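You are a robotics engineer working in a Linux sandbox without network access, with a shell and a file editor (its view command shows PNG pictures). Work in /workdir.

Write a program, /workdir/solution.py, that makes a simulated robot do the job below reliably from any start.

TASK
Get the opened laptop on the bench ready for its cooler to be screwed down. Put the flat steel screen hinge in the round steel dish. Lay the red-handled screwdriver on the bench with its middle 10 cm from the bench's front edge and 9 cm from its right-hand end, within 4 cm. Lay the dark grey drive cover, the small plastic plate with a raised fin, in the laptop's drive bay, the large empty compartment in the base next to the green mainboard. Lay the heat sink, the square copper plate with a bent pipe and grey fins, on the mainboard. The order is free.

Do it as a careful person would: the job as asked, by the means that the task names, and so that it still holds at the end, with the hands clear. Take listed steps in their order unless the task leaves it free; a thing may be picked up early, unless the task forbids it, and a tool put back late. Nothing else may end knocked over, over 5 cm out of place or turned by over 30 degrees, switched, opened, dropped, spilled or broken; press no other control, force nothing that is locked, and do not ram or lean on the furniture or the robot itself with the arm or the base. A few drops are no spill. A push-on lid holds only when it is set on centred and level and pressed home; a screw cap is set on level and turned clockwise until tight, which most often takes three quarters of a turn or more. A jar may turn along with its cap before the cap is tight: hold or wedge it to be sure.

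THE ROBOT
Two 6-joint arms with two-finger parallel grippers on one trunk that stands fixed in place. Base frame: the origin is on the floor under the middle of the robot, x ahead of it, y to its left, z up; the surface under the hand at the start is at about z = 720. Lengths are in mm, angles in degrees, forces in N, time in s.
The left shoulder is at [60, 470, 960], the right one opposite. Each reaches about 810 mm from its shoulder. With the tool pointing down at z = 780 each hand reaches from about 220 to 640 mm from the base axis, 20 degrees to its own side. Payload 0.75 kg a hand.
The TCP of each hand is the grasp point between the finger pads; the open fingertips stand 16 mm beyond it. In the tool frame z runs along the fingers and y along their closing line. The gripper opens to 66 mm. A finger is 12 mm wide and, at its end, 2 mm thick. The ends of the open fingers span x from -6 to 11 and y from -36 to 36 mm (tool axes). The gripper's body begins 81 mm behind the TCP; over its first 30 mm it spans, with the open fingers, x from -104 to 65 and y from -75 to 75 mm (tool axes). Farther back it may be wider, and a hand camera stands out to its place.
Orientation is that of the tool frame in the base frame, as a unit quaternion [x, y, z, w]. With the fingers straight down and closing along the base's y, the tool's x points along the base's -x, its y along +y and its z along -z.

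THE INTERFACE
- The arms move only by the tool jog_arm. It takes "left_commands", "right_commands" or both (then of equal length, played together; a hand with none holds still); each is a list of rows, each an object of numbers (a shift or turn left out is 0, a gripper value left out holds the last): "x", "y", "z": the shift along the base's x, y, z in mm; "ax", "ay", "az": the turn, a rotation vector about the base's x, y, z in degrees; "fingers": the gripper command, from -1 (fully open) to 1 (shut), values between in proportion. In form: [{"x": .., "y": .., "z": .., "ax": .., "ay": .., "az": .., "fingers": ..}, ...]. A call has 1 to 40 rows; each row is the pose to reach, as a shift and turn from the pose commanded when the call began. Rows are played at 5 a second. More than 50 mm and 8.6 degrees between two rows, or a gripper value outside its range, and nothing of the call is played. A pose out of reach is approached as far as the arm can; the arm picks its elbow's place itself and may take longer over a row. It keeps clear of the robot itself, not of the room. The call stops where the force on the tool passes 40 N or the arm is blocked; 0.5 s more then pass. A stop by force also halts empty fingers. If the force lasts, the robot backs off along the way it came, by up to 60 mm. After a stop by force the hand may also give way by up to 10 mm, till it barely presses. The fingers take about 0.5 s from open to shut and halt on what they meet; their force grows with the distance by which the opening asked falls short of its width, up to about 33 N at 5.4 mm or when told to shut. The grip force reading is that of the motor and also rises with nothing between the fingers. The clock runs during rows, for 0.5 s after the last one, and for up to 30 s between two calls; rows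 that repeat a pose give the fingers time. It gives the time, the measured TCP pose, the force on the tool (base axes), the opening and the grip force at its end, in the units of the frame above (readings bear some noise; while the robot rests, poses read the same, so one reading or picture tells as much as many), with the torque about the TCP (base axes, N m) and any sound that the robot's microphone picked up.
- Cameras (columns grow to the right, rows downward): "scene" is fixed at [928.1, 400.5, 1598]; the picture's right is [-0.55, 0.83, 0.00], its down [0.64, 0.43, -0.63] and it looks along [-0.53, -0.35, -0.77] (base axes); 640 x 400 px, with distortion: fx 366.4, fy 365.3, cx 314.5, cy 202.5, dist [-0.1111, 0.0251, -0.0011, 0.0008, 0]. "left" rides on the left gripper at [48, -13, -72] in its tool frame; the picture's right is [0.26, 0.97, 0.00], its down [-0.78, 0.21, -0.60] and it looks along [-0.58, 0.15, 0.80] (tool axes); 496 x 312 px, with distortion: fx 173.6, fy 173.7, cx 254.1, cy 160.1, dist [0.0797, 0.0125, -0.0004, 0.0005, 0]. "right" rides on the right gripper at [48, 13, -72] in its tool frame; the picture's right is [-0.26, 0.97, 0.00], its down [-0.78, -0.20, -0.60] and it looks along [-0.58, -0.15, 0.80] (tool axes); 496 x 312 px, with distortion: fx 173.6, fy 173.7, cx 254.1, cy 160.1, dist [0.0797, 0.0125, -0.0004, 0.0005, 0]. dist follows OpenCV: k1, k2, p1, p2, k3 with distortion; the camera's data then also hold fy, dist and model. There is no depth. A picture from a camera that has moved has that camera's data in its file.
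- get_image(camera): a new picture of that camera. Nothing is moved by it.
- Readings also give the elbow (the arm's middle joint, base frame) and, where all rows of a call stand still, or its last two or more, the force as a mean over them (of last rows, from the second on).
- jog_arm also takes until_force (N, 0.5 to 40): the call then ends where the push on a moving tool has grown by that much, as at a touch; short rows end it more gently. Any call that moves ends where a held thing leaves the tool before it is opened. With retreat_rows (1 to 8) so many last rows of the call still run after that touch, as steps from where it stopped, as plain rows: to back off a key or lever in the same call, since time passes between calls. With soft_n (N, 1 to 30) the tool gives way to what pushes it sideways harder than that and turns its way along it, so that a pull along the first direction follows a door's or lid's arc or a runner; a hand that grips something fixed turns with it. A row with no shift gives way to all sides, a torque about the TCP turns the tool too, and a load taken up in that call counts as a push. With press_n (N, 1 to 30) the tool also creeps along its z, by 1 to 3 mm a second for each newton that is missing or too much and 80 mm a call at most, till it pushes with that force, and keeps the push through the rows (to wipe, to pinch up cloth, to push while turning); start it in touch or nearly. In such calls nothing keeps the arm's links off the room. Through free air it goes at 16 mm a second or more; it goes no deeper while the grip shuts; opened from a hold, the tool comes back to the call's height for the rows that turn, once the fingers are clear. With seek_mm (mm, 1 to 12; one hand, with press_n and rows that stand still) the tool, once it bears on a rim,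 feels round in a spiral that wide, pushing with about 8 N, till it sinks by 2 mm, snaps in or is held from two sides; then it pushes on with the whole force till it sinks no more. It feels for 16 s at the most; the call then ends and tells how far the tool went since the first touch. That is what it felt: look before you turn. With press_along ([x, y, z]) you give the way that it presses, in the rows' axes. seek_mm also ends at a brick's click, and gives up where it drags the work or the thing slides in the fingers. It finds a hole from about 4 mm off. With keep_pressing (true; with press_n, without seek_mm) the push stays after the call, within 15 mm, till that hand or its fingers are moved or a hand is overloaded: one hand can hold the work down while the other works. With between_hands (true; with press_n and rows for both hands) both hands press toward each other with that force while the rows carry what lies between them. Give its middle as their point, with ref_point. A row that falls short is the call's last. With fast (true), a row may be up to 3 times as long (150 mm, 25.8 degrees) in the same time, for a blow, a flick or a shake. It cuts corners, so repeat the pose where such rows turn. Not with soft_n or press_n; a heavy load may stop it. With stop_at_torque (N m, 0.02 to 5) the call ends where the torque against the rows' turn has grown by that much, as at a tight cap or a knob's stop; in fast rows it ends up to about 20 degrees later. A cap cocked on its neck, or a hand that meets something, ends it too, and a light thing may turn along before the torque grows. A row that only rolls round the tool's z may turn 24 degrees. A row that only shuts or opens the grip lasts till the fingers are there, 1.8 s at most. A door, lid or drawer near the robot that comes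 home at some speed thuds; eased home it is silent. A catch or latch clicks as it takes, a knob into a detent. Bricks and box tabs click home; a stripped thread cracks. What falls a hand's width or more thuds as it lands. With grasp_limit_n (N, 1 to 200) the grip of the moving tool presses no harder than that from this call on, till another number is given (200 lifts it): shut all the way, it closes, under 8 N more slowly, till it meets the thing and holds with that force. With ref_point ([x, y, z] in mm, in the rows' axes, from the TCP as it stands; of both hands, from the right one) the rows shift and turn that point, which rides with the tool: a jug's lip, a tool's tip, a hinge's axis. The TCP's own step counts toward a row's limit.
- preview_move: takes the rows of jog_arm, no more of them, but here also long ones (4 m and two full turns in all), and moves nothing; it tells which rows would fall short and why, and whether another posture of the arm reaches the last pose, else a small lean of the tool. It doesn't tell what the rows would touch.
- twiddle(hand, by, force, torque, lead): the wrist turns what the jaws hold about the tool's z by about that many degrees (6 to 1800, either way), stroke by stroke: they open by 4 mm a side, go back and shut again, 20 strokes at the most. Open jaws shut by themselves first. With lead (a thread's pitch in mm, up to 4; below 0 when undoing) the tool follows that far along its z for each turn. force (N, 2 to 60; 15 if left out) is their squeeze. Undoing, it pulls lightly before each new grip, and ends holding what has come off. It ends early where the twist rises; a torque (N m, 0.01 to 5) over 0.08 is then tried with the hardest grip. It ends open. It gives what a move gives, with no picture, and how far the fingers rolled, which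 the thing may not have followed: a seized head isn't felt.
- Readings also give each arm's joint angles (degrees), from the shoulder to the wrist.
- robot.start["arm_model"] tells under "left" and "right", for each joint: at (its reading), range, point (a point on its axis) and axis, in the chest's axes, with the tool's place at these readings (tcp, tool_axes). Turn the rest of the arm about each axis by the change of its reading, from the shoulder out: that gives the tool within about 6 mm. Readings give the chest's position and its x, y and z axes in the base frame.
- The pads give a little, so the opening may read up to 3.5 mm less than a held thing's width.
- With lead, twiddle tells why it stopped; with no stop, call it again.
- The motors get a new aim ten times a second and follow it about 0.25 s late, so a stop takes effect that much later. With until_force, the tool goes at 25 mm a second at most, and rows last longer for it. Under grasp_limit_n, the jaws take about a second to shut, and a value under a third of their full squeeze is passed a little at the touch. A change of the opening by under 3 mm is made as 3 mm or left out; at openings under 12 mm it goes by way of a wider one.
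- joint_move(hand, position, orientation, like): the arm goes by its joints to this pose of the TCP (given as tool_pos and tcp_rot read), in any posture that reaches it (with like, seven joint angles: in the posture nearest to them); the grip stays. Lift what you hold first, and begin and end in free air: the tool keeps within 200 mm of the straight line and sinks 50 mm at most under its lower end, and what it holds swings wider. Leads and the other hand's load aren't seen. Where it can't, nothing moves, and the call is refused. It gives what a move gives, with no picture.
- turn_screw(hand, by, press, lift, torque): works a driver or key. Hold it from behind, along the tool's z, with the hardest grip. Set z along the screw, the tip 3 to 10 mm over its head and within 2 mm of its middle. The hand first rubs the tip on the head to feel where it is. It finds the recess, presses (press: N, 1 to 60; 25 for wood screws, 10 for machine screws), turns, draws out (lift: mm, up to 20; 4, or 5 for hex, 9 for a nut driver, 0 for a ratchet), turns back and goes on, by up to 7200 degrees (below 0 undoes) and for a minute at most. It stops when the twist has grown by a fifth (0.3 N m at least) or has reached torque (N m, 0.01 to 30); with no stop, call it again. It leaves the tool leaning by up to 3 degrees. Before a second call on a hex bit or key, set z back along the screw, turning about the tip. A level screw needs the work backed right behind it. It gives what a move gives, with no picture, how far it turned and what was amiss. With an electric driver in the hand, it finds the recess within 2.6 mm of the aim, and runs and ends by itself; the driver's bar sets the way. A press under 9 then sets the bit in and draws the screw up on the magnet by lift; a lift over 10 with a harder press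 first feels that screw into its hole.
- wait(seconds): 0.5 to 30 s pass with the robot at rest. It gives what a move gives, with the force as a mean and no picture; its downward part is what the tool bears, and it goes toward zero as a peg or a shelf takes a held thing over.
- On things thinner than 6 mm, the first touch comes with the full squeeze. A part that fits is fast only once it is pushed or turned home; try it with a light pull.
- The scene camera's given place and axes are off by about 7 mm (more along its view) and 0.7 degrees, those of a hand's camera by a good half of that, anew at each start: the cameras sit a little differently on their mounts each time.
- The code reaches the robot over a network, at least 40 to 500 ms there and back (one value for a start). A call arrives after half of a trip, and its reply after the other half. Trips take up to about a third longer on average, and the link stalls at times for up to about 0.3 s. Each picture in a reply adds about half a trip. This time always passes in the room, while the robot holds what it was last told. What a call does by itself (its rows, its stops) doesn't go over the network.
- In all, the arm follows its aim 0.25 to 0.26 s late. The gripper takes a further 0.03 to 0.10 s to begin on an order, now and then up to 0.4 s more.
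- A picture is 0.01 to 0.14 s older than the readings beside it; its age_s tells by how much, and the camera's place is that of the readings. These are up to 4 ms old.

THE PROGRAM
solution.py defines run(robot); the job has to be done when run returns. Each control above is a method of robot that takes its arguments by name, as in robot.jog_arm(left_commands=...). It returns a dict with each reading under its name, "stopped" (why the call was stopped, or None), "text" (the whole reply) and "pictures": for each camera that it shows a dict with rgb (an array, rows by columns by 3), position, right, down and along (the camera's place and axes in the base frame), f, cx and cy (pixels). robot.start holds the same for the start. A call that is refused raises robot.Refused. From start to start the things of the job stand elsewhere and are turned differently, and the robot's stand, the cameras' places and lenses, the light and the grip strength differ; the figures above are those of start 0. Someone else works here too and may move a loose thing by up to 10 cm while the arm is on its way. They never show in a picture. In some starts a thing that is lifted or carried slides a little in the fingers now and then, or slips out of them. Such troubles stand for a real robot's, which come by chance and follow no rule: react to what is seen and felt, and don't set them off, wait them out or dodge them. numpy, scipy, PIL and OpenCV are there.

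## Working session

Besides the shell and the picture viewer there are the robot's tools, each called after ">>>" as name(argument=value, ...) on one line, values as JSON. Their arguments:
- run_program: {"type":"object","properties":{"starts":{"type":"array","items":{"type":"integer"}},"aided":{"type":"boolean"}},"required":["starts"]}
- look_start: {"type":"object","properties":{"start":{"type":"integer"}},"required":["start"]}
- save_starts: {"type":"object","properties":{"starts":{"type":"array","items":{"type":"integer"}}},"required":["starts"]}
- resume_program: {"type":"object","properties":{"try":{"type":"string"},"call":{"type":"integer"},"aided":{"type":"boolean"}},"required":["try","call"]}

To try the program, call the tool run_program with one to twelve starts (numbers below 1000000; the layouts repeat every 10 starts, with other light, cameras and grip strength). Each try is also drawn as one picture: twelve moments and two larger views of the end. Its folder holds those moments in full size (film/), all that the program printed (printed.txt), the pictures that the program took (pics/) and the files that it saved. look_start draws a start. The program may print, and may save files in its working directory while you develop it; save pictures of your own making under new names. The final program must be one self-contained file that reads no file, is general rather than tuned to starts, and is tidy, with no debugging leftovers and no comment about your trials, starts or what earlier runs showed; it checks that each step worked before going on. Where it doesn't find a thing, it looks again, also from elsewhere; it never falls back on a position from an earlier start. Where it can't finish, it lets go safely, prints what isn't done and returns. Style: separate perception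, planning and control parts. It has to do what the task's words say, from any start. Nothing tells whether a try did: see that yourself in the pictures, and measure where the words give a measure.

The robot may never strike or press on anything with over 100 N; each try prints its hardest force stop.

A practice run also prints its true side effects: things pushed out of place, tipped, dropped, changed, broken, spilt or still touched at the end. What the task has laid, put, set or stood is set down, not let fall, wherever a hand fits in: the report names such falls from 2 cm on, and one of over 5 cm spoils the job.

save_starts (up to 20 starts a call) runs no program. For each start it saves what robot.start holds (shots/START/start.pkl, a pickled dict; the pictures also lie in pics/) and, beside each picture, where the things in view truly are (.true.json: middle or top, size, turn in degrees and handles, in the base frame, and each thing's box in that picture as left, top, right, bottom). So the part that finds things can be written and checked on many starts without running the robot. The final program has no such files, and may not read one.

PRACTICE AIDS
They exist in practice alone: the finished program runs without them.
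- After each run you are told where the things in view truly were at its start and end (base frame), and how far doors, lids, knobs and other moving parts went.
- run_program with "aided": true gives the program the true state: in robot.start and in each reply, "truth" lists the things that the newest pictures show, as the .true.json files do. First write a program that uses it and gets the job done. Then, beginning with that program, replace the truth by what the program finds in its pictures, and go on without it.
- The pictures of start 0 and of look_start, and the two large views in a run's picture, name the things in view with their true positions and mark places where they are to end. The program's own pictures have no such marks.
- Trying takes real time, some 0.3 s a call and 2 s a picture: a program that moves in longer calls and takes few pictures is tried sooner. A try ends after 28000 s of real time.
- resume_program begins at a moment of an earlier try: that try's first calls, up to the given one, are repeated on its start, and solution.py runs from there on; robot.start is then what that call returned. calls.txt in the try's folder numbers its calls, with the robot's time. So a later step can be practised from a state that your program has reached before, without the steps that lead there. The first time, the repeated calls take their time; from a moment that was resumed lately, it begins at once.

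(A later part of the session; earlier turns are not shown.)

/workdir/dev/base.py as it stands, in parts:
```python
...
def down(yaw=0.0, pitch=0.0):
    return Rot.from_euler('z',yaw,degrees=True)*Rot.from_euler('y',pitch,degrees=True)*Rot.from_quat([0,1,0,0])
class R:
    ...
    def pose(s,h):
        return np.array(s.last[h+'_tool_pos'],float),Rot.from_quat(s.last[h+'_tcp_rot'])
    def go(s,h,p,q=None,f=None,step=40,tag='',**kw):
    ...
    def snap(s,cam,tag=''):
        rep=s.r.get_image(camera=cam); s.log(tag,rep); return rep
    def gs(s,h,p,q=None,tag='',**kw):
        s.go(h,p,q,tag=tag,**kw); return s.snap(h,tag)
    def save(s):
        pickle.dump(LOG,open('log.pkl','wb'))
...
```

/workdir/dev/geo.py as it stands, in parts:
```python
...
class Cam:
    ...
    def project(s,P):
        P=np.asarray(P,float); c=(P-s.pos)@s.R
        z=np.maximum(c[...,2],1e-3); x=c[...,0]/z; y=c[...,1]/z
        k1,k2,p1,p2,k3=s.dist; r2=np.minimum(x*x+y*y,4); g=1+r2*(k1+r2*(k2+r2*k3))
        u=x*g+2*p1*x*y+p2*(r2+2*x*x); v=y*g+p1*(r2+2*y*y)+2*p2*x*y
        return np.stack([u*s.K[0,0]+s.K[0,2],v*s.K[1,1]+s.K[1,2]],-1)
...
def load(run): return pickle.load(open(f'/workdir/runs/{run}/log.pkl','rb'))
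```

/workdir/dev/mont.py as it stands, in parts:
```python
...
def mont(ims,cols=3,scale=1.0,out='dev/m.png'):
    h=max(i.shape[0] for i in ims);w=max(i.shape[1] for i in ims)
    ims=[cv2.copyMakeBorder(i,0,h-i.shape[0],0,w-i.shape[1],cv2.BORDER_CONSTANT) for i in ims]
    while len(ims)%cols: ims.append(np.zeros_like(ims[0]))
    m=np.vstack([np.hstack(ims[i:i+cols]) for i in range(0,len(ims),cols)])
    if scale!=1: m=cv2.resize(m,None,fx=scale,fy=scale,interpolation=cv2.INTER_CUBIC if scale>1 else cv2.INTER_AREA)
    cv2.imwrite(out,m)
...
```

View /workdir/dev/m.png

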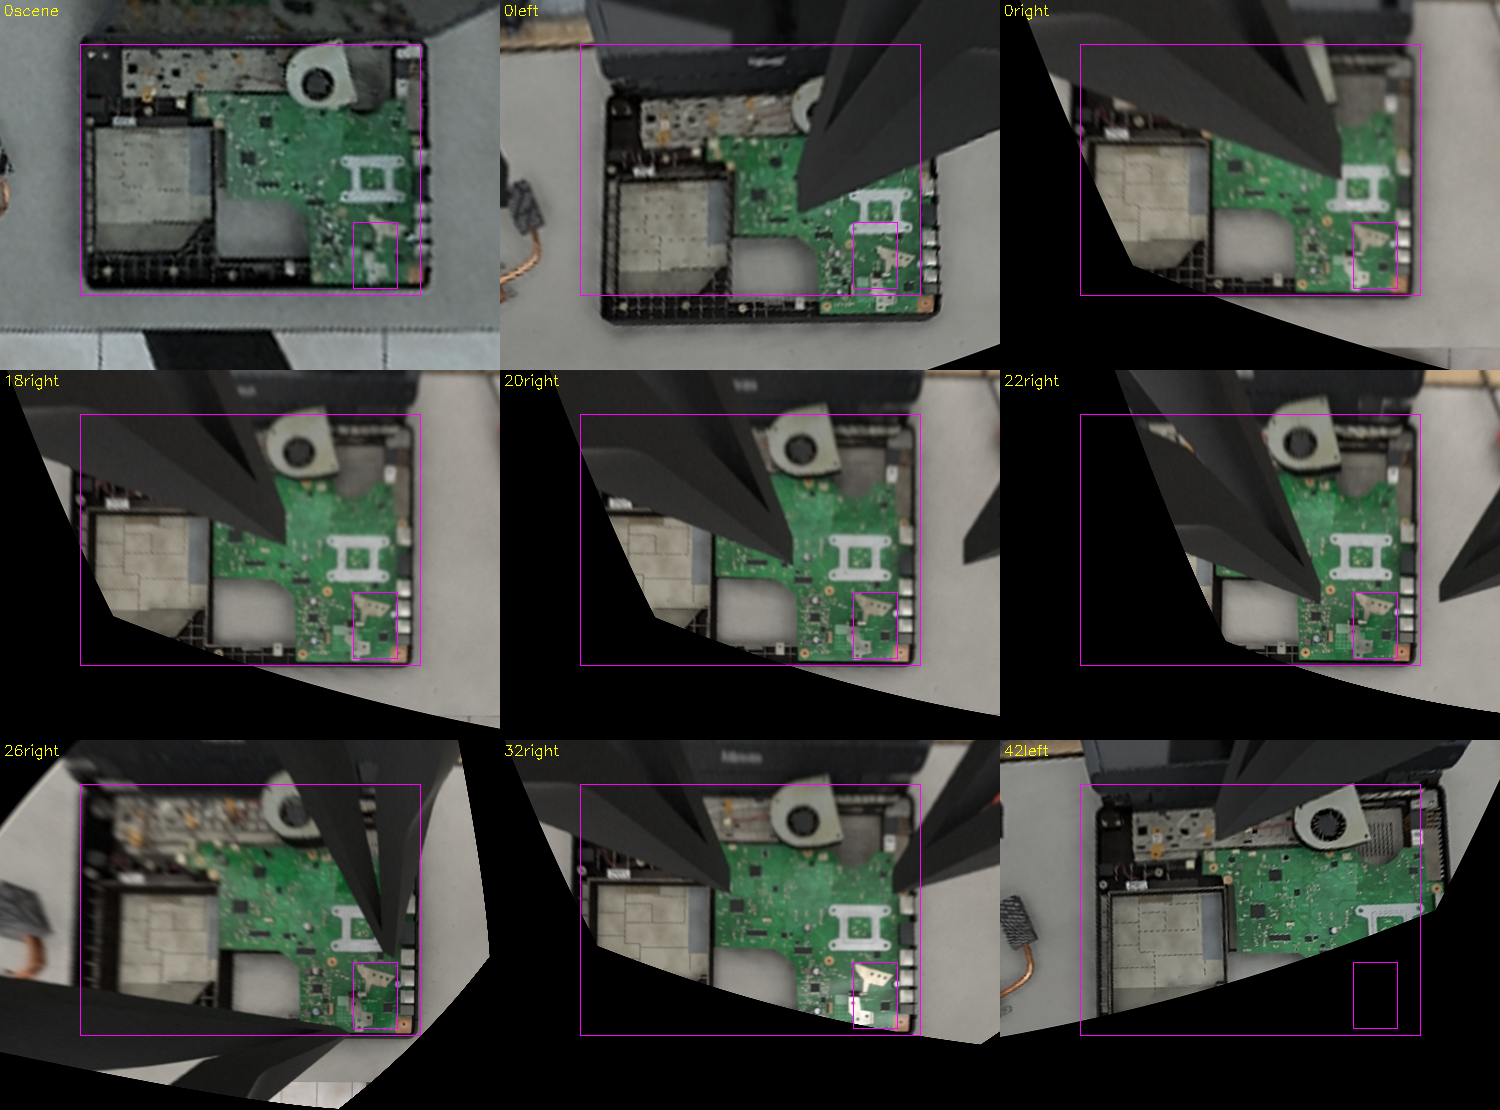

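```bash
cd /workdir; ls runs/004_start0/pics | head -8; python3 -c "
import cv2,numpy as np,pickle
for s in range(20):
    d=pickle.load(open(f'shots/{s}/start.pkl','rb'))['pictures']
    out=[]
    for c in ('scene','left','right'):
        g=cv2.cvtColor(d[c]['rgb'],cv2.COLOR_RGB2GRAY).astype(np.float32)
        a=cv2.GaussianBlur(g,(0,0),0.6); b=cv2.GaussianBlur(g,(0,0),2)
        ga=np.hypot(cv2.Sobel(a,-1,1,0),cv2.Sobel(a,-1,0,1)); gb=np.hypot(cv2.Sobel(b,-1,1,0),cv2.Sobel(b,-1,0,1))
        n=np.median(np.abs(g-cv2.GaussianBlur(g,(0,0),1.5)))
        out.append('%s sharp %.2f noise %.2f p80 %3d f %.0f cx %.0f'%(c,np.percentile(ga,99.5)/np.percentile(gb,99.5),n,np.percentile(g,80),d[c]['f'],d[c]['cx']))
    print(s,' | '.join(out))
"
```

```text
000_left.json
000_left.png
000_right.json
000_right.png
000_scene.json
000_scene.png
002_left.json
002_left.png
0 scene sharp 2.11 noise 1.52 p80 145 f 366 cx 314 | left sharp 2.16 noise 0.79 p80 147 f 174 cx 254 | right sharp 1.66 noise 0.98 p80 166 f 174 cx 254
1 scene sharp 1.99 noise 1.09 p80 188 f 405 cx 314 | left sharp 2.13 noise 0.91 p80 182 f 174 cx 254 | right sharp 1.63 noise 1.40 p80 232 f 174 cx 254
2 scene sharp 2.04 noise 1.46 p80 183 f 408 cx 314 | left sharp 1.74 noise 0.99 p80 156 f 174 cx 254 | right sharp 2.10 noise 1.28 p80 190 f 174 cx 254
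3 scene sharp 1.85 noise 0.82 p80 161 f 399 cx 314 | left sharp 1.81 noise 1.13 p80 175 f 174 cx 254 | right sharp 1.75 noise 1.15 p80 141 f 174 cx 254
4 scene sharp 1.97 noise 1.22 p80 143 f 450 cx 314 | left sharp 1.72 noise 1.23 p80 156 f 174 cx 254 | right sharp 1.94 noise 0.80 p80 152 f 174 cx 254
5 scene sharp 2.15 noise 1.27 p80 183 f 351 cx 314 | left sharp 1.83 noise 0.85 p80 160 f 174 cx 254 | right sharp 1.90 noise 1.47 p80 161 f 174 cx 254
6 scene sharp 1.93 noise 1.17 p80 196 f 489 cx 314 | left sharp 1.75 noise 1.12 p80 192 f 174 cx 254 | right sharp 1.80 noise 0.99 p80 189 f 174 cx 254
7 scene sharp 2.18 noise 0.97 p80 151 f 339 cx 314 | left sharp 1.77 noise 0.80 p80 195 f 174 cx 254 | right sharp 1.81 noise 1.21 p80 186 f 174 cx 254
8 scene sharp 2.25 noise 1.73 p80 181 f 339 cx 314 | left sharp 1.93 noise 0.81 p80 152 f 174 cx 254 | right sharp 2.08 noise 1.21 p80 145 f 174 cx 254
9 scene sharp 2.25 noise 1.01 p80 184 f 380 cx 314 | left sharp 2.05 noise 1.08 p80 176 f 174 cx 254 | right sharp 1.84 noise 0.91 p80 162 f 174 cx 254
10 scene sharp 2.15 noise 1.55 p80 202 f 396 cx 314 | left sharp 1.93 noise 0.83 p80 183 f 174 cx 254 | right sharp 2.11 noise 0.88 p80 179 f 174 cx 254
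11 scene sharp 1.91 noise 2.10 p80 163 f 424 cx 314 | left sharp 1.91 noise 0.75 p80 152 f 174 cx 254 | right sharp 1.77 noise 1.57 p80 133 f 174 cx 254
12 scene sharp 2.18 noise 2.20 p80 180 f 489 cx 314 | left sharp 2.05 noise 0.74 p80 144 f 174 cx 254 | right sharp 1.90 noise 1.28 p80 146 f 174 cx 254
13 scene sharp 2.07 noise 1.46 p80 161 f 456 cx 314 | left sharp 1.67 noise 1.64 p80 175 f 174 cx 254 | right sharp 1.96 noise 1.82 p80 148 f 174 cx 254
14 scene sharp 2.14 noise 2.09 p80 176 f 489 cx 314 | left sharp 2.11 noise 0.84 p80 149 f 174 cx 254 | right sharp 1.80 noise 0.89 p80 159 f 174 cx 254
15 scene sharp 2.05 noise 0.94 p80 192 f 361 cx 314 | left sharp 1.64 noise 1.57 p80 164 f 174 cx 254 | right sharp 2.13 noise 0.89 p80 169 f 174 cx 254
16 scene sharp 2.13 noise 2.07 p80 198 f 436 cx 314 | left sharp 1.66 noise 2.03 p80 207 f 174 cx 254 | right sharp 1.86 noise 0.90 p80 187 f 174 cx 254
17 scene sharp 1.94 noise 1.28 p80 154 f 393 cx 314 | left sharp 2.16 noise 1.96 p80 158 f 174 cx 254 | right sharp 1.69 noise 1.91 p80 170 f 174 cx 254
18 scene sharp 2.13 noise 1.12 p80 186 f 444 cx 314 | left sharp 2.08 noise 1.41 p80 176 f 174 cx 254 | right sharp 2.00 noise 1.10 p80 205 f 174 cx 254
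19 scene sharp 2.18 noise 2.16 p80 145 f 430 cx 314 | left sharp 1.94 noise 0.99 p80 178 f 174 cx 254 | right sharp 1.81 noise 1.37 p80 167 f 174 cx 254
```

```bash
cd /workdir; cat dev/base.py > solution.py; cat >> solution.py <<'EOF'
def run(robot):
    r=R(robot)
    T={t['name']:t for t in robot.start['truth']}
    lx,ly,_=T['opened laptop']['centre']
    rng=np.random.default_rng(int(lx+ly))
    try:
        for h,sg in (('left',1),('right',-1)):
            o='right' if h=='left' else 'left'
            r.go(o,[350,-sg*380,980],down(),tag='park')
            sh=np.array([60,sg*470,960.])
            n=0
            while n<36:
                p=np.array([lx+rng.uniform(-130,50),ly-50+sg*rng.uniform(-90,200),rng.choice([790,810,840,880,930])])
                yaw=rng.uniform(-70,70); 
                q=Rot.from_rotvec(np.r_[rng.normal(0,6,2),0],degrees=True)*down(yaw)
                w=p-q.apply([0,0,200])
                if np.linalg.norm(w-sh)>575: continue
                if abs(p[1]-ly+50)>90+(p[2]-790)*0.9: continue
                r.gs(h,p,q,tag='cal',step=35); n+=1
                if n%6==0: r.gs(h,p+[0,0,0],q,tag='cal2')
            r.go(h,r.pose(h)[0]*[1,1,0]+[0,0,950],down(),tag='up')
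        r.snap('scene','end')
    finally:
        r.save()
EOF
```

```text
(no output)
```

>>> run_program(starts=[0,2,9,18], aided=true)

```text
start 0: the program ran to its end; ended at 176 s after 173 calls; force stops 0; side effects: none; picture: runs/005_start0/film.png
truly, at the start (base frame, mm): steel screen hinge middle [365.0, -55.0, 739.0], turned -90.0 degrees; screw dish middle [385.0, -327.0, 741.0], turned 144.0 degrees; red screwdriver middle [584.0, -197.0, 729.0], turned -157.0 degrees; repair bench top [638.0, 383.0, 720.0], turned -90.0 degrees; grey drive cover middle [571.0, 440.0, 733.0], turned -121.0 degrees; laptop drive bay top [433.0, 168.0, 723.0], turned -90.0 degrees; copper heat sink middle [409.0, 367.0, 725.0], turned -66.0 degrees; green mainboard middle [424.0, 18.0, 734.0], turned -90.0 degrees; silver fan rotor middle [532.0, 13.0, 743.0], turned to 0.0 degrees (shut 0.0, open 360.0); silver blower fan middle [538.0, 13.0, 742.0], turned -76.0 degrees; opened laptop middle [451.0, 70.0, 731.0], turned -90.0 degrees; laptop screen lid middle [641.0, 69.0, 835.0], turned to 124.0 degrees (shut 0.0, open 124.0)
truly, at the end (base frame, mm): steel screen hinge middle [365.0, -55.0, 739.0], turned -90.0 degrees; screw dish middle [385.0, -327.0, 741.0], turned 144.0 degrees; red screwdriver middle [584.0, -197.0, 729.0], turned -157.0 degrees; repair bench top [638.0, 383.0, 720.0], turned -90.0 degrees; grey drive cover middle [571.0, 440.0, 733.0], turned -121.0 degrees; laptop drive bay top [433.0, 168.0, 723.0], turned -90.0 degrees; copper heat sink middle [409.0, 367.0, 725.0], turned -66.0 degrees; green mainboard middle [424.0, 18.0, 734.0], turned -90.0 degrees; opened laptop middle [451.0, 70.0, 731.0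], turned -90.0 degrees; silver fan rotor middle [532.0, 13.0, 743.0], turned to 0.0 degrees (shut 0.0, open 360.0); silver fan lead middle [535.0, 62.0, 745.0]; silver blower fan middle [538.0, 13.0, 742.0], turned -76.0 degrees; laptop screen lid middle [641.0, 69.0, 835.0], turned to 124.0 degrees (shut 0.0, open 124.0)
truly, parts that move: silver fan rotor turns from 0 (shut) to 360 (open) degrees: 0 at the start, 0 to 0 on the way, 0 at the end; laptop screen lid turns from 0 (shut) to 124 (open) degrees: 124 at the start, 124 to 124 on the way, 124 at the end; mainboard start button slides from 0 (shut) to 1 (open) mm: -0 at the start, -0 to -0 on the way, -0 at the end
 132.0 err [ 4.9  4.4 10.7] rerr [-0.8  4.4 -0.6] F [9.8, 16.2, 2.4] w 65.9 None [] 3.6
128 cal2 right t 132.9 err [-0.2 -2.8 -9.7] rerr [-1.3  0.7  0.7] F [12.4, 21.5, -1.7] w 65.9 None [] 0.8
130 cal right t 136.6 err [-3.4  1.5 12.3] rerr [-3.9 -0.9 -0. ] F [-8.1, -12.4, -4.0] w 65.9 None [] 3.6
132 cal right t 140.5 err [0.  1.1 5.3] rerr [-0.8  1.7 -1.2] F [-20.2, -23.3, -3.2] w 65.9 None [] 4.0
134 cal right t 142.4 err [  2.4  -2.6 -22. ] rerr [-2.2  1.2  0.2] F [17.7, 26.2, 0.8] w 65.9 None [] 2.1
136 cal right t 145.8 err [-1.5  4.4 22.6] rerr [-2.9 -1.3 -0.4] F [2.7, 5.0, 4.4] w 65.9 None [] 3.2
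138 cal right t 147.6 err [-0.3 -6.7 -3.8] rerr [-0.2  0.9 -0.8] F [-17.0, -20.4, 3.3] w 65.9 None [] 1.5
140 cal right t 150.2 err [ 4.7  6.3 -5.9] rerr [ 0.1  1.8 -0.2] F [12.2, 14.4, -1.3] w 65.9 None [] 3.0
142 cal2 right t 151.1 err [-1.7 -2.4  2.3] rerr [-0.4  0.3  0.3] F [12.0, 14.8, 1.2] w 65.9 None [] 0.9
144 cal right t 152.9 err [-3.8 -3.5  7.7] rerr [-0.3 -1.3 -0.2] F [-11.3, -18.4, 1.1] w 65.9 None [] 1.5
146 cal right t 154.3 err [-1.   3.7 -0.7] rerr [0.5 0.8 0. ] F [-15.4, -19.0, 1.3] w 65.9 None [] 1.5
148 cal right t 155.8 err [ 2.9 -4.8 -3.2] rerr [-0.2  0.4 -0.5] F [-13.5, -20.0, 3.8] w 65.9 None [] 1.7
150 cal right t 158.2 err [ -2.4   3.1 -12.3] rerr [-1.6  0.   1.2] F [-8.5, -9.0, -5.9] w 65.9 None [] 2.7
152 cal right t 159.7 err [ 4.7  1.5 -2.8] rerr [-1.  -1.3 -0.7] F [17.0, 20.1, -1.8] w 65.9 None [] 1.6
154 cal right t 161.5 err [-1.4  2.8  7. ] rerr [-0.   1.6 -0.3] F [14.0, 12.9, 1.3] w 65.9 None [] 1.8
156 cal2 right t 162.4 err [-0.9 -0.7  1.5] rerr [0.3 0.5 0.4] F [13.7, 13.2, 0.4] w 65.9 None [] 1.0
158 cal right t 164.2 err [-0.6 -0.4  8.8] rerr [-0.2 -1.8  1.2] F [-22.7, -17.0, -7.2] w 65.9 None [] 2.2
160 cal right t 165.9 err [-0.9 -7.   1.1] rerr [-0.6  0.4 -0.9] F [-18.3, -18.6, 2.3] w 65.9 None [] 1.8
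162 cal right t 167.4 err [6.7 4.9 1.8] rerr [ 1.5 -1.   0.5] F [2.3, 4.3, 4.1] w 65.9 None [] 1.8
164 cal right t 170.0 err [ -7.5   0.4 -17.8] rerr [-2.1  1.5 -0.3] F [9.1, 13.5, -5.0] w 65.9 None [] 3.0
166 cal right t 171.5 err [ 2.2 -0.8 -0.6] rerr [-0.8 -0.3  1.2] F [-3.5, -8.8, -7.0] w 65.9 None [] 1.3
168 cal right t 173.4 err [ 3.7 -2.8 20.1] rerr [-0.7 -2.1 -1. ] F [4.2, 5.5, 5.5] w 65.9 None [] 1.9
170 cal2 right t 174.4 err [-2.2  0.6  0.1] rerr [ 0.2 -0.4 -0.4] F [3.8, 5.5, 5.3] w 65.9 None [] 1.0
172 up right t 175.9 err [  3.    0.9 -18. ] rerr [-1.4  1.9 -0.2] F [-7.4, -14.3, -6.2] w 65.9 None [] 1.5

start 2: the program ran to its end; ended at 182 s after 173 calls; force stops 0; side effects: none; picture: runs/005_start2/film.png
truly, at the start (base frame, mm): steel screen hinge middle [315.0, -55.0, 739.0], turned -90.0 degrees; screw dish middle [290.0, -262.0, 741.0], turned 14.0 degrees; red screwdriver middle [585.0, -194.0, 729.0], turned -67.0 degrees; repair bench top [588.0, 383.0, 720.0], turned -90.0 degrees; grey drive cover middle [475.0, 379.0, 733.0], turned 175.0 degrees; laptop drive bay top [383.0, 168.0, 723.0], turned -90.0 degrees; copper heat sink middle [319.0, 482.0, 725.0], turned 45.0 degrees; green mainboard middle [374.0, 18.0, 734.0], turned -90.0 degrees; silver fan rotor middle [482.0, 13.0, 743.0], turned to 0.0 degrees (shut 0.0, open 360.0); silver blower fan middle [488.0, 13.0, 742.0], turned -76.0 degrees; laptop screen lid middle [591.0, 69.0, 835.0], turned to 124.0 degrees (shut 0.0, open 124.0); opened laptop middle [401.0, 70.0, 731.0], turned -90.0 degrees; white ribbon cable middle [582.0, -381.0, 721.0], its own corners [[548.0, -367.0, 720.0], [609.0, -405.0, 720.0], [616.0, -395.0, 720.0], [555.0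, -357.0, 720.0]], 100% lying open; small steel bracket middle [676.0, -321.0, 721.0], turned -60.0 degrees; white antenna wire middle [644.0, 254.0, 721.0]
truly, at the end (base frame, mm): steel screen hinge middle [315.0, -55.0, 739.0], turned -90.0 degrees; screw dish middle [290.0, -262.0, 741.0], turned 14.0 degrees; red screwdriver middle [585.0, -194.0, 729.0], turned -67.0 degrees; grey drive cover middle [475.0, 379.0, 733.0], turned 175.0 degrees; laptop drive bay top [383.0, 168.0, 723.0], turned -90.0 degrees; copper heat sink middle [319.0, 482.0, 725.0], turned 45.0 degrees; green mainboard middle [374.0, 18.0, 734.0], turned -90.0 degrees; silver fan rotor middle [482.0, 13.0, 743.0], turned to 0.0 degrees (shut 0.0, open 360.0); silver blower fan middle [488.0, 13.0, 742.0], turned -76.0 degrees; laptop screen lid middle [591.0, 69.0, 835.0], turned to 124.0 degrees (shut 0.0, open 124.0); silver fan lead middle [485.0, 62.0, 745.0]; opened laptop middle [401.0, 70.0, 731.0], turned -90.0 degrees; white ribbon cable middle [582.0, -381.0, 721.0], its own corners [[548.0, -367.0, 720.0], [609.0, -405.0, 720.0], [616.0, -395.0, 720.0], [555.0, -357.0, 720.0]], 100% lying open; small steel bracket middle [676.0, -321.0, 721.0], turned -60.0 degrees; white antenna wire middle [644.0, 254.0, 721.0]
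truly, parts that move: silver fan rotor turns from 0 (shut) to 360 (open) degrees: 0 at the start, 0 to 0 on the way, 0 at the end; laptop screen lid turns from 0 (shut) to 124 (open) degrees: 124 at the start, 124 to 124 on the way, 124 at the end; mainboard start button slides from 0 (shut) to 1 (open) mm: -0 at the start, -0 to -0 on the way, -0 at the end
r [ 1.2 -0.  -0.1] F [-10.6, -19.0, 0.9] w 66.0 None [] 2.4
128 cal2 right t 129.9 err [ 0.4  0.6 -0.6] rerr [-0.   0.1  0.4] F [-12.7, -21.3, 3.0] w 66.0 None [] 0.9
130 cal right t 132.6 err [  1.9   2.3 -16.4] rerr [-2.6  0.3  0.3] F [11.3, 18.5, -0.5] w 66.0 None [] 2.3
132 cal right t 135.9 err [-5.  -0.7 18.5] rerr [0.3 2.9 0.7] F [-8.8, -7.9, 2.8] w 66.0 None [] 4.0
134 cal right t 137.6 err [ 2.9 -2.  -1.1] rerr [ 0.3 -0.7 -0. ] F [-12.5, -17.4, 1.8] w 66.0 None [] 2.1
136 cal right t 140.1 err [ 0.6  4.7 -8.5] rerr [-1.4  0.2  0.6] F [9.1, 12.3, -4.8] w 66.0 None [] 2.0
138 cal right t 141.8 err [-0.1 -4.6  9.3] rerr [ 1.  -0.3 -0.1] F [-8.3, -15.3, -1.0] w 66.0 None [] 1.5
140 cal right t 143.6 err [-2.4  1.8  0. ] rerr [-0.2 -0.6 -0.2] F [-11.8, -22.0, 1.7] w 66.0 None [] 1.6
142 cal2 right t 144.6 err [ 0.1  0.9 -0.6] rerr [-0.   0.   0.3] F [-7.6, -11.4, 3.0] w 66.0 None [] 0.9
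144 cal right t 146.9 err [  1.8   4.5 -11.3] rerr [-0.8  1.2  0.1] F [10.9, 12.1, -0.8] w 66.0 None [] 2.4
146 cal right t 150.4 err [ 2.7 -5.9 10.5] rerr [ 0.8  2.  -0.5] F [-8.5, -20.8, -4.2] w 66.0 None [] 3.8
148 cal right t 154.3 err [ -4.2   1.  -11.4] rerr [-2.9  0.9  0.9] F [10.8, 17.2, -1.8] w 66.0 None [] 3.4
150 cal right t 156.2 err [ 0.9 -0.2  1. ] rerr [ 0.1  1.4 -1.2] F [9.8, 15.6, -2.2] w 66.0 None [] 1.7
152 cal right t 158.5 err [-1.5  2.1  9.6] rerr [-0.1 -1.7  0.7] F [-14.0, -17.7, -5.3] w 66.0 None [] 2.6
154 cal right t 162.3 err [  0.2  -3.5 -10.5] rerr [-1.8  2.4 -0.5] F [9.7, 12.2, -4.2] w 66.0 None [] 3.7
156 cal2 right t 163.5 err [ 1.5 -1.2 -1.5] rerr [ 0.2  0.3 -0.2] F [9.3, 11.0, -5.6] w 66.0 None [] 1.2
158 cal right t 167.1 err [-0.8  1.9 12. ] rerr [-2.7 -1.4  1. ] F [-13.9, -22.7, 1.1] w 66.0 None [] 4.0
160 cal right t 169.2 err [ -0.    6.3 -13. ] rerr [-0.4  1.5 -0.5] F [14.3, 14.7, -1.3] w 66.0 None [] 2.1
162 cal right t 171.7 err [ 0.7 -8.  15.7] rerr [ 0.9  0.8 -1. ] F [-12.2, -13.3, 2.1] w 66.0 None [] 2.2
164 cal right t 173.4 err [  0.3   3.2 -16.2] rerr [-0.7  1.5  1.1] F [12.1, 14.3, -3.4] w 66.0 None [] 1.5
166 cal right t 175.0 err [-0.3 -4.6 14.4] rerr [ 0.3 -1.2 -1.3] F [-10.0, -14.8, 3.8] w 66.0 None [] 1.5
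168 cal right t 178.1 err [-1.5  4.8 -0.3] rerr [-1.  -1.   1.4] F [-18.2, -19.1, 1.6] w 66.0 None [] 3.2
170 cal2 right t 179.2 err [-0.9 -0.6 -7.3] rerr [-0.4  0.3 -0.5] F [11.1, 10.8, 0.4] w 66.0 None [] 1.0
172 up right t 181.5 err [  3.2   0.6 -17. ] rerr [-1.   2.7 -0.9] F [0.3, -0.4, -7.8] w 66.0 None [] 2.5

start 9: the program ran to its end; ended at 205 s after 173 calls; force stops 0; side effects: none; picture: runs/005_start9/film.png
truly, at the start (base frame, mm): steel screen hinge middle [365.0, 45.0, 739.0], turned -90.0 degrees; screw dish middle [356.0, -136.0, 741.0], turned -56.0 degrees; red screwdriver middle [591.0, -138.0, 729.0], turned 167.0 degrees; repair bench top [638.0, 483.0, 720.0], turned -90.0 degrees; grey drive cover middle [548.0, 425.0, 733.0], turned -7.0 degrees; laptop drive bay top [433.0, 268.0, 723.0], turned -90.0 degrees; copper heat sink middle [402.0, 551.0, 725.0], turned -86.0 degrees; green mainboard middle [424.0, 118.0, 734.0], turned -90.0 degrees; opened laptop middle [451.0, 170.0, 731.0], turned -90.0 degrees; laptop screen lid middle [641.0, 169.0, 835.0], turned to 124.0 degrees (shut 0.0, open 124.0); silver fan rotor middle [532.0, 113.0, 743.0], turned to 0.0 degrees (shut 0.0, open 360.0); silver blower fan middle [538.0, 113.0, 742.0], turned -76.0 degrees; white antenna wire middle [694.0, 354.0, 721.0]
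truly, at the end (base frame, mm): steel screen hinge middle [365.0, 45.0, 739.0], turned -90.0 degrees; screw dish middle [356.0, -136.0, 741.0], turned -56.0 degrees; red screwdriver middle [591.0, -138.0, 729.0], turned 167.0 degrees; repair bench top [638.0, 483.0, 720.0], turned -90.0 degrees; grey drive cover middle [548.0, 425.0, 733.0], turned -7.0 degrees; laptop drive bay top [433.0, 268.0, 723.0], turned -90.0 degrees; copper heat sink middle [402.0, 551.0, 725.0], turned -86.0 degrees; green mainboard middle [424.0, 118.0, 734.0], turned -90.0 degrees; silver fan rotor middle [532.0, 113.0, 743.0], turned to 0.0 degrees (shut 0.0, open 360.0); silver blower fan middle [538.0, 113.0, 742.0], turned -76.0 degrees; opened laptop middle [451.0, 170.0, 731.0], turned -90.0 degrees; laptop screen lid middle [641.0, 169.0, 835.0], turned to 124.0 degrees (shut 0.0, open 124.0); white antenna wire middle [694.0, 354.0, 721.0]
truly, parts that move: laptop screen lid turns from 0 (shut) to 124 (open) degrees: 124 at the start, 124 to 124 on the way, 124 at the end; silver fan rotor turns from 0 (shut) to 360 (open) degrees: 0 at the start, 0 to 0 on the way, 0 at the end; mainboard start button slides from 0 (shut) to 1 (open) mm: -0 at the start, -0 to -0 on the way, -0 at the end
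err [-0.9 -0.3  0.2] F [-8.3, -14.9, 3.2] w 65.9 None [] 1.6
128 cal2 right t 153.9 err [ 1.1  1.7 -1.6] rerr [ 0.1  0.1 -0.5] F [1.0, 2.3, 2.2] w 65.9 None [] 1.2
130 cal right t 157.0 err [  0.3   1.5 -15.9] rerr [-1.3  2.5 -0.2] F [12.1, 19.7, -3.8] w 65.9 None [] 3.5
132 cal right t 160.4 err [ 1.  -0.4 18.1] rerr [-2.3 -1.9  0.6] F [-12.7, -25.0, -3.1] w 65.9 None [] 3.7
134 cal right t 163.1 err [ -0.7   1.1 -16. ] rerr [-1.3  2.1 -0.8] F [13.9, 19.6, -0.8] w 65.9 None [] 2.8
136 cal right t 165.3 err [ 0.6 -5.  17.5] rerr [ 1.3 -0.1  0.3] F [-10.8, -21.3, 2.7] w 65.9 None [] 2.1
138 cal right t 168.1 err [ -1.3   3.5 -23.6] rerr [-2.8  0.6  0.9] F [0.6, 1.8, -7.8] w 65.9 None [] 2.8
140 cal right t 170.2 err [ 1.4 -3.5 21.8] rerr [ 1.8 -0.5 -1.2] F [-12.7, -19.1, 1.7] w 65.9 None [] 2.4
142 cal2 right t 171.6 err [-0.3  1.5 -0.2] rerr [ 0.3 -0.1 -0.1] F [-13.1, -22.1, 2.3] w 65.9 None [] 1.4
144 cal right t 173.2 err [ -4.   -0.7 -22.1] rerr [-1.6  0.8  0.4] F [16.8, 19.9, -4.0] w 65.9 None [] 1.8
146 cal right t 176.2 err [ 3.5  1.7 22.8] rerr [ 1.5  2.1 -0. ] F [-13.0, -24.0, 1.1] w 65.9 None [] 2.6
148 cal right t 178.2 err [  0.5   4.5 -17.5] rerr [-1.4  0.6  0.8] F [13.3, 20.2, -1.4] w 65.9 None [] 1.9
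150 cal right t 182.5 err [-0.4 -3.5 17.3] rerr [-2.6 -0.9 -0.4] F [-6.2, -12.6, -0.9] w 65.9 None [] 4.5
152 cal right t 185.3 err [ 0.5  1.3 -0.6] rerr [ 0.6  0.8 -0.8] F [-8.0, -11.0, -2.7] w 65.9 None [] 2.3
154 cal right t 187.1 err [-0.4 -1.1  1.6] rerr [-0.4  0.3  1. ] F [-10.8, -22.4, -1.8] w 65.9 None [] 1.8
156 cal2 right t 188.4 err [ 0.  -0.3 -0.1] rerr [-0.6 -0.2 -0.1] F [-10.9, -24.6, -1.4] w 65.9 None [] 1.2
158 cal right t 190.2 err [ -2.8  -0.8 -24.8] rerr [-2.5  1.3 -0.6] F [5.0, 8.7, -4.1] w 65.9 None [] 1.5
160 cal right t 192.2 err [ 4.2 -1.2 19.5] rerr [ 1.6 -0.7 -0.4] F [7.3, 9.9, 1.7] w 65.9 None [] 1.4
162 cal right t 194.2 err [-1.8  3.6  5.6] rerr [ 1.3 -0.7  1.3] F [-15.8, -21.8, -1.1] w 65.9 None [] 1.7
164 cal right t 196.5 err [4.2 0.5 0.1] rerr [-0.5 -0.6 -0.3] F [3.3, 3.8, 3.2] w 65.9 None [] 2.1
166 cal right t 199.2 err [ -3.6  -0.3 -17. ] rerr [-2.3  1.7 -0.2] F [14.4, 19.9, 0.3] w 65.9 None [] 2.7
168 cal right t 201.0 err [-2.6 -4.4 15.9] rerr [ 1.5 -0.  -0.7] F [-12.0, -17.7, -1.1] w 65.9 None [] 1.5
170 cal2 right t 202.4 err [3.  1.6 0.2] rerr [ 0.6  0.1 -0.1] F [-13.2, -21.3, -2.4] w 65.9 None [] 1.2
172 up right t 204.1 err [ 1.1  1.3 -2.8] rerr [-0.5  0.   1.1] F [-12.0, -20.2, -4.2] w 65.9 None [] 1.8

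start 18: the program ran to its end; ended at 210 s after 173 calls; force stops 0; side effects: none; picture: runs/005_start18/film.png
truly, at the start (base frame, mm): steel screen hinge middle [365.0, -5.0, 739.0], turned -90.0 degrees; screw dish middle [377.0, -192.0, 741.0], turned -93.0 degrees; red screwdriver middle [538.0, -124.0, 729.0], turned -38.0 degrees; repair bench top [638.0, 433.0, 720.0], turned -90.0 degrees; grey drive cover middle [469.0, 505.0, 733.0], turned -148.0 degrees; laptop drive bay top [433.0, 218.0, 723.0], turned -90.0 degrees; copper heat sink middle [416.0, 371.0, 725.0], turned -90.0 degrees; green mainboard middle [424.0, 68.0, 734.0], turned -90.0 degrees; silver fan rotor middle [532.0, 63.0, 743.0], turned to 0.0 degrees (shut 0.0, open 360.0); silver blower fan middle [538.0, 63.0, 742.0], turned -76.0 degrees; opened laptop middle [451.0, 120.0, 731.0], turned -90.0 degrees; laptop screen lid middle [641.0, 119.0, 835.0], turned to 124.0 degrees (shut 0.0, open 124.0); white ribbon cable middle [632.0, -331.0, 721.0], its own corners [[598.0, -317.0, 720.0], [659.0, -355.0, 720.0], [666.0, -345.0, 720.0], [605.0, -307.0, 720.0]], 100% lying open
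truly, at the end (base frame, mm): steel screen hinge middle [365.0, -5.0, 739.0], turned -90.0 degrees; screw dish middle [377.0, -192.0, 741.0], turned -93.0 degrees; red screwdriver middle [538.0, -124.0, 729.0], turned -38.0 degrees; repair bench top [638.0, 433.0, 720.0], turned -90.0 degrees; grey drive cover middle [469.0, 505.0, 733.0], turned -148.0 degrees; laptop drive bay top [433.0, 218.0, 723.0], turned -90.0 degrees; copper heat sink middle [416.0, 371.0, 725.0], turned -90.0 degrees; green mainboard middle [424.0, 68.0, 734.0], turned -90.0 degrees; silver fan rotor middle [532.0, 63.0, 743.0], turned to 0.0 degrees (shut 0.0, open 360.0); silver blower fan middle [538.0, 63.0, 742.0], turned -76.0 degrees; opened laptop middle [451.0, 120.0, 731.0], turned -90.0 degrees; laptop screen lid middle [641.0, 119.0, 835.0], turned to 124.0 degrees (shut 0.0, open 124.0); white ribbon cable middle [632.0, -331.0, 721.0], its own corners [[598.0, -317.0, 720.0], [659.0, -355.0, 720.0], [666.0, -345.0, 720.0], [605.0, -307.0, 720.0]], 100% lying open; white antenna wire middle [694.0, 304.0, 721.0]
truly, parts that move: silver fan rotor turns from 0 (shut) to 360 (open) degrees: 0 at the start, 0 to 0 on the way, 0 at the end; laptop screen lid turns from 0 (shut) to 124 (open) degrees: 124 at the start, 124 to 124 on the way, 124 at the end; mainboard start button slides from 0 (shut) to 1 (open) mm: -0 at the start, -0 to -0 on the way, -0 at the end
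] rerr [ 2.4 -0.3 -0.8] F [-10.3, -16.5, -0.5] w 66.0 None [] 1.5
128 cal2 right t 158.5 err [-0.6 -0.1  1.4] rerr [-0.1 -0.1  0.4] F [-10.0, -16.8, 0.8] w 66.0 None [] 1.1
130 cal right t 160.4 err [-0.6 -2.8  0.1] rerr [-1.   0.1  0.3] F [-9.9, -16.5, 4.4] w 66.0 None [] 2.2
132 cal right t 162.5 err [ -3.9   0.4 -17.3] rerr [-0.8  1.2 -0.3] F [10.1, 14.8, -5.9] w 66.0 None [] 2.1
134 cal right t 164.7 err [ 5.   3.9 18. ] rerr [ 1.7 -1.2  0.2] F [-12.2, -21.6, -5.0] w 66.0 None [] 2.2
136 cal right t 167.0 err [ 1.9 -1.2  6.1] rerr [-0.2  0.2 -0.1] F [2.5, 2.8, 4.3] w 66.0 None [] 1.8
138 cal right t 169.9 err [ -1.9   2.2 -17.9] rerr [-1.5  0.   0.7] F [9.2, 13.7, -3.2] w 66.0 None [] 2.8
140 cal right t 172.7 err [ 0.3 -1.4 11.7] rerr [-0.4 -1.7 -0.1] F [-9.1, -16.1, -2.1] w 66.0 None [] 3.0
142 cal2 right t 174.0 err [-0.4 -0.5  1.4] rerr [-0.5  0.2 -0.3] F [-9.9, -13.8, -0.7] w 66.0 None [] 1.4
144 cal right t 176.8 err [ -2.    0.4 -19.9] rerr [-1.1  2.7 -0.3] F [-0.6, 0.0, -8.0] w 66.0 None [] 3.0
146 cal right t 179.5 err [ 2.  -0.7 18. ] rerr [-1.2 -2.3  0.2] F [-4.4, -8.2, 4.1] w 66.0 None [] 2.2
148 cal right t 181.3 err [ -1.6  -3.1 -18.5] rerr [-1.3  1.2  0.2] F [11.1, 18.2, -5.8] w 66.0 None [] 1.3
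150 cal right t 183.5 err [2.1 7.9 5.7] rerr [-0.4 -1.5 -0.2] F [9.8, 11.6, -1.3] w 66.0 None [] 1.7
152 cal right t 187.7 err [-0.7 -6.2 11. ] rerr [-0.4  2.8 -0.8] F [-12.3, -22.5, 0.3] w 66.0 None [] 4.1
154 cal right t 190.0 err [  1.9   5.7 -10.2] rerr [-0.7  0.6  0.7] F [9.3, 13.6, -1.4] w 66.0 None [] 2.0
156 cal2 right t 191.4 err [-0.7 -1.8  0. ] rerr [-0.4  0.3  0.4] F [10.8, 14.9, 0.9] w 66.0 None [] 1.0
158 cal right t 193.4 err [ 0.3 -2.7 13.4] rerr [ 1.4 -0.2 -1. ] F [-10.0, -16.0, -3.3] w 66.0 None [] 1.7
160 cal right t 197.8 err [-0.2  0.1 -2. ] rerr [-1.6 -0.2  0.5] F [-12.2, -23.0, -2.4] w 66.0 None [] 4.3
162 cal right t 200.3 err [ -3.2  -4.4 -17.4] rerr [-1.9  1.8 -0.4] F [11.1, 19.9, -6.0] w 66.0 None [] 2.6
164 cal right t 202.8 err [1.1 7.4 2.8] rerr [ 1.   1.8 -0.6] F [-0.5, -0.2, -7.4] w 66.0 None [] 2.7
166 cal right t 204.4 err [-2.7 -1.9 16.1] rerr [ 1.6 -0.4  0.4] F [-11.3, -12.0, -2.2] w 66.0 None [] 1.8
168 cal right t 206.0 err [ 5.4  1.5 -9.3] rerr [-1.3  0.4  0.2] F [11.8, 13.1, -1.0] w 66.0 None [] 1.5
170 cal2 right t 207.6 err [ 0.4 -1.9  0.1] rerr [-0.1 -0.   0. ] F [11.7, 13.3, -0.5] w 66.0 None [] 1.5
172 up right t 209.6 err [-1.6  0.6  8.5] rerr [ 0.2 -1.6  0.2] F [-8.1, -11.5, -3.1] w 66.0 None [] 2.1
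```

```bash
cd /workdir/dev; cat > t2.py <<'EOF'
from geo import *; from mont import mont
views=[]
for run in ['005_start0','005_start2','005_start9','005_start18']:
    L=load(run)
    lap=[t for t in L[0][1]['truth'] if t['name']=='opened laptop'][0]['centre']
    last=L[0][1]
    for i,(tag,r) in enumerate(L):
        if 'left_tool_pos' in r: last=r
        for c,p in r['pictures'].items():
            if c=='scene': continue
            views.append(dict(run=run,i=i,hand=c,pic=p,lap=np.array([lap[0],lap[1],0.]),pos=np.array(last[c+'_tool_pos']),quat=np.array(last[c+'_tcp_rot']),q=np.array(last[c+'_joint angles']),F=last[c+'_contact_force'],M=last[c+'_moment']))
pickle.dump(views,open('views.pkl','wb'))
ims=[]
for run in ['005_start0','005_start2','005_start9','005_start18']:
  for h in ('left','right'):
    a=np.array([v['pic']['rgb'] for v in views if v['run']==run and v['hand']==h])
    m=np.percentile(a.max(3),85,axis=0).astype(np.uint8)
    ims.append(cv2.cvtColor(m,cv2.COLOR_GRAY2BGR))
    np.save(f'fm_{run}_{h}.npy',m)
mont(ims,2,1,'m.png')
EOF
python3 t2.py
```

```text
(no output)
```

View /workdir/dev/m.png

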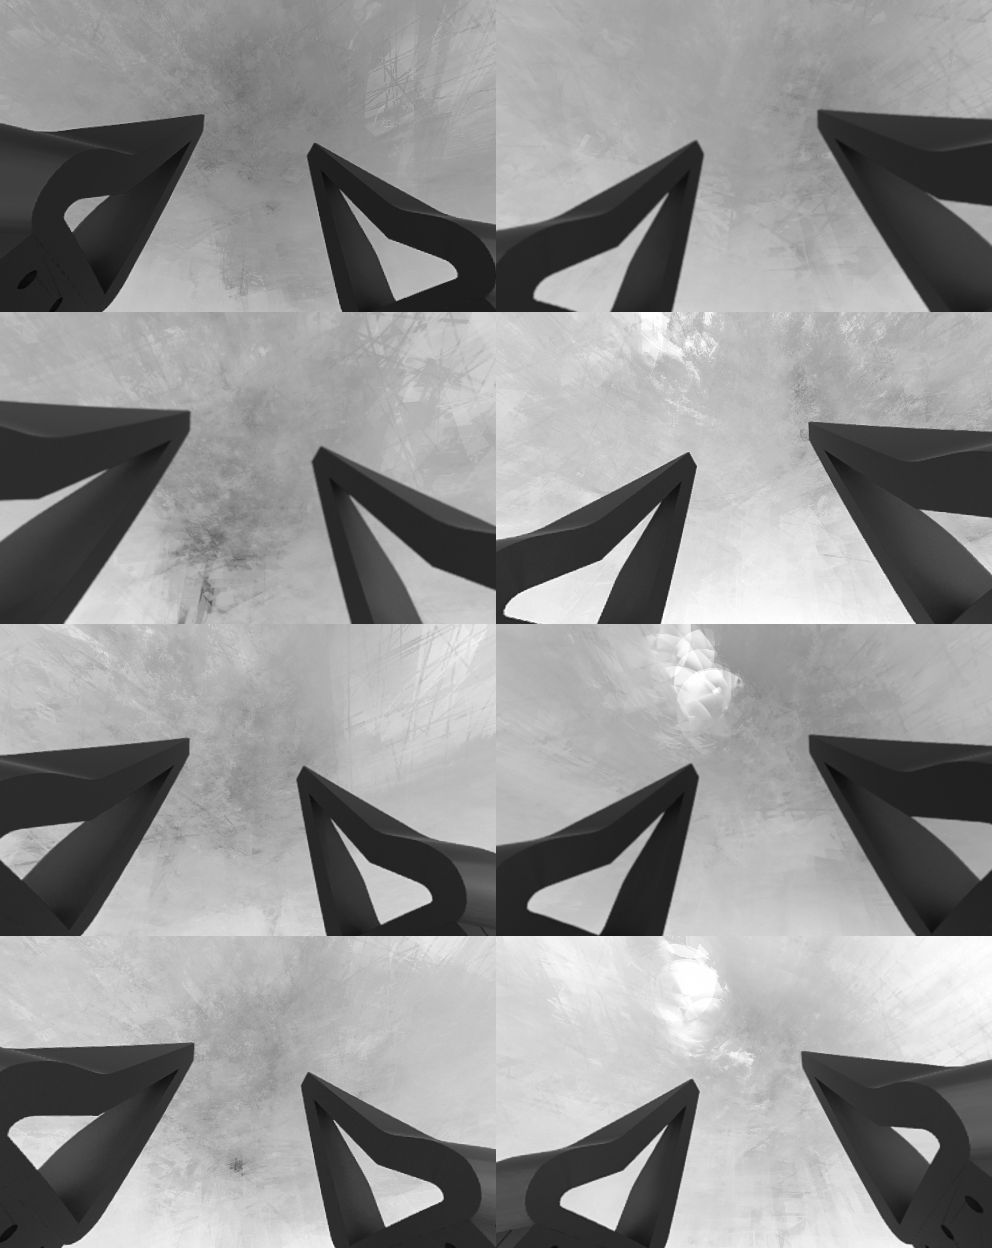

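```bash
cd /workdir/dev; cat > t3.py <<'EOF'
from geo import *; from mont import mont
views=pickle.load(open('views.pkl','rb'))
# laptop frame: origin at laptop middle
X0,X1,Y0,Y1,Z=-135,135,-180,180,735
def getcam(v):
    C=Cam(v['pic']); C.pos=C.pos-v['lap']
    if 'R' in v: C.R=v['R']; C.pos=v['P']
    fm=np.load(f"fm_{v['run']}_{v['hand']}.npy"); C.free=cv2.erode((fm>95).astype(np.uint8)*255,np.ones((7,7)),borderValue=0)
    return C
def ortho(C,res=1.0,z=Z):
    X,Y=np.meshgrid(np.arange(X1,X0,-res),np.arange(Y1,Y0,-res),indexing='ij')
    P=np.stack([X,Y,np.full_like(X,z,dtype=float)],-1)
    uv=C.project(P).astype(np.float32)
    im=cv2.remap(C.rgb,uv[...,0],uv[...,1],cv2.INTER_CUBIC); m=cv2.remap(C.free,uv[...,0],uv[...,1],cv2.INTER_NEAREST)
    c=(P-C.pos)@C.R
    # px per mm (geometric mean)
    s=173.6*np.sqrt(np.abs(C.pos[2]-z)/np.maximum(c[...,2],1)**3)
    return im,m,s
def toworld(rc,res=1.0,z=Z): # rc: (col,row)
    return np.c_[X1-rc[:,1]*res,Y1-rc[:,0]*res,np.full(len(rc),z)]
def pnp(C,P,uv,thr=3):
    ok,rv,tv,inl=cv2.solvePnPRansac(P,uv,C.K,C.dist,cv2.Rodrigues(C.R.T)[0],(-C.R.T@C.pos).reshape(3,1),True,300,thr)
    if not ok or len(inl)<10: return None
    R=cv2.Rodrigues(rv)[0].T; return R,(-R@tv).ravel(),len(inl)
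if __name__=='__main__':
    sift=cv2.SIFT_create(contrastThreshold=0.02)
    ref=[v for v in views if v['run']=='005_start0' and v['hand']=='right']
    L=load('004_start0'); v=dict(run='005_start0',hand='right',pic=L[32][1]['pictures']['right'],lap=np.array([451,70,0.]))
    T,TM,_=ortho(getcam(v))
    for it in range(3):
        k0,d0=sift.detectAndCompute(cv2.cvtColor(T,cv2.COLOR_RGB2GRAY),TM)
        acc=np.zeros(T.shape); W=np.zeros(T.shape[:2]); n=0
        for v in views:
            C=getcam(v); im,m,s=ortho(C)
            k,d=sift.detectAndCompute(cv2.cvtColor(im,cv2.COLOR_RGB2GRAY),m)
            if d is None or len(k)<10: continue
            mm=[a for a,b in cv2.BFMatcher().knnMatch(d,d0,k=2) if a.distance<0.8*b.distance]
            if len(mm)<10: continue
            a=np.array([k[x.queryIdx].pt for x in mm]); b=np.array([k0[x.trainIdx].pt for x in mm])
            g=np.linalg.norm(a-b,axis=1)<70
            if g.sum()<10: continue
            r=pnp(C,toworld(b[g]),C.project(toworld(a[g])))
            if r is None: continue
            C0=Cam(v['pic'])
            if np.linalg.norm(r[1]-C0.pos+v['lap'])>60: continue
            v['R'],v['P'],v['n']=r; n+=1
            im,m,s=ortho(getcam(v)); w=(m>0)*np.minimum(s,1.3)**3
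            acc+=im*w[...,None]; W+=w
        T=np.clip(acc/np.maximum(W,1e-6)[...,None],0,255).astype(np.uint8); TM=(W>0.5).astype(np.uint8)*255
        print(it,n,len(views),np.median([v.get('n',0) for v in views]))
    cv2.imwrite('T1.png',T[:,:,::-1]); mont([T[:,:,::-1]],1,3,'m.png')
    pickle.dump(views,open('views1.pkl','wb'))
EOF
time python3 t3.py
```

```text
0 228 344 16.0
1 247 344 19.0
2 297 344 25.5
real	5m3.296s
user	5m33.406s
sys	0m16.568s
```

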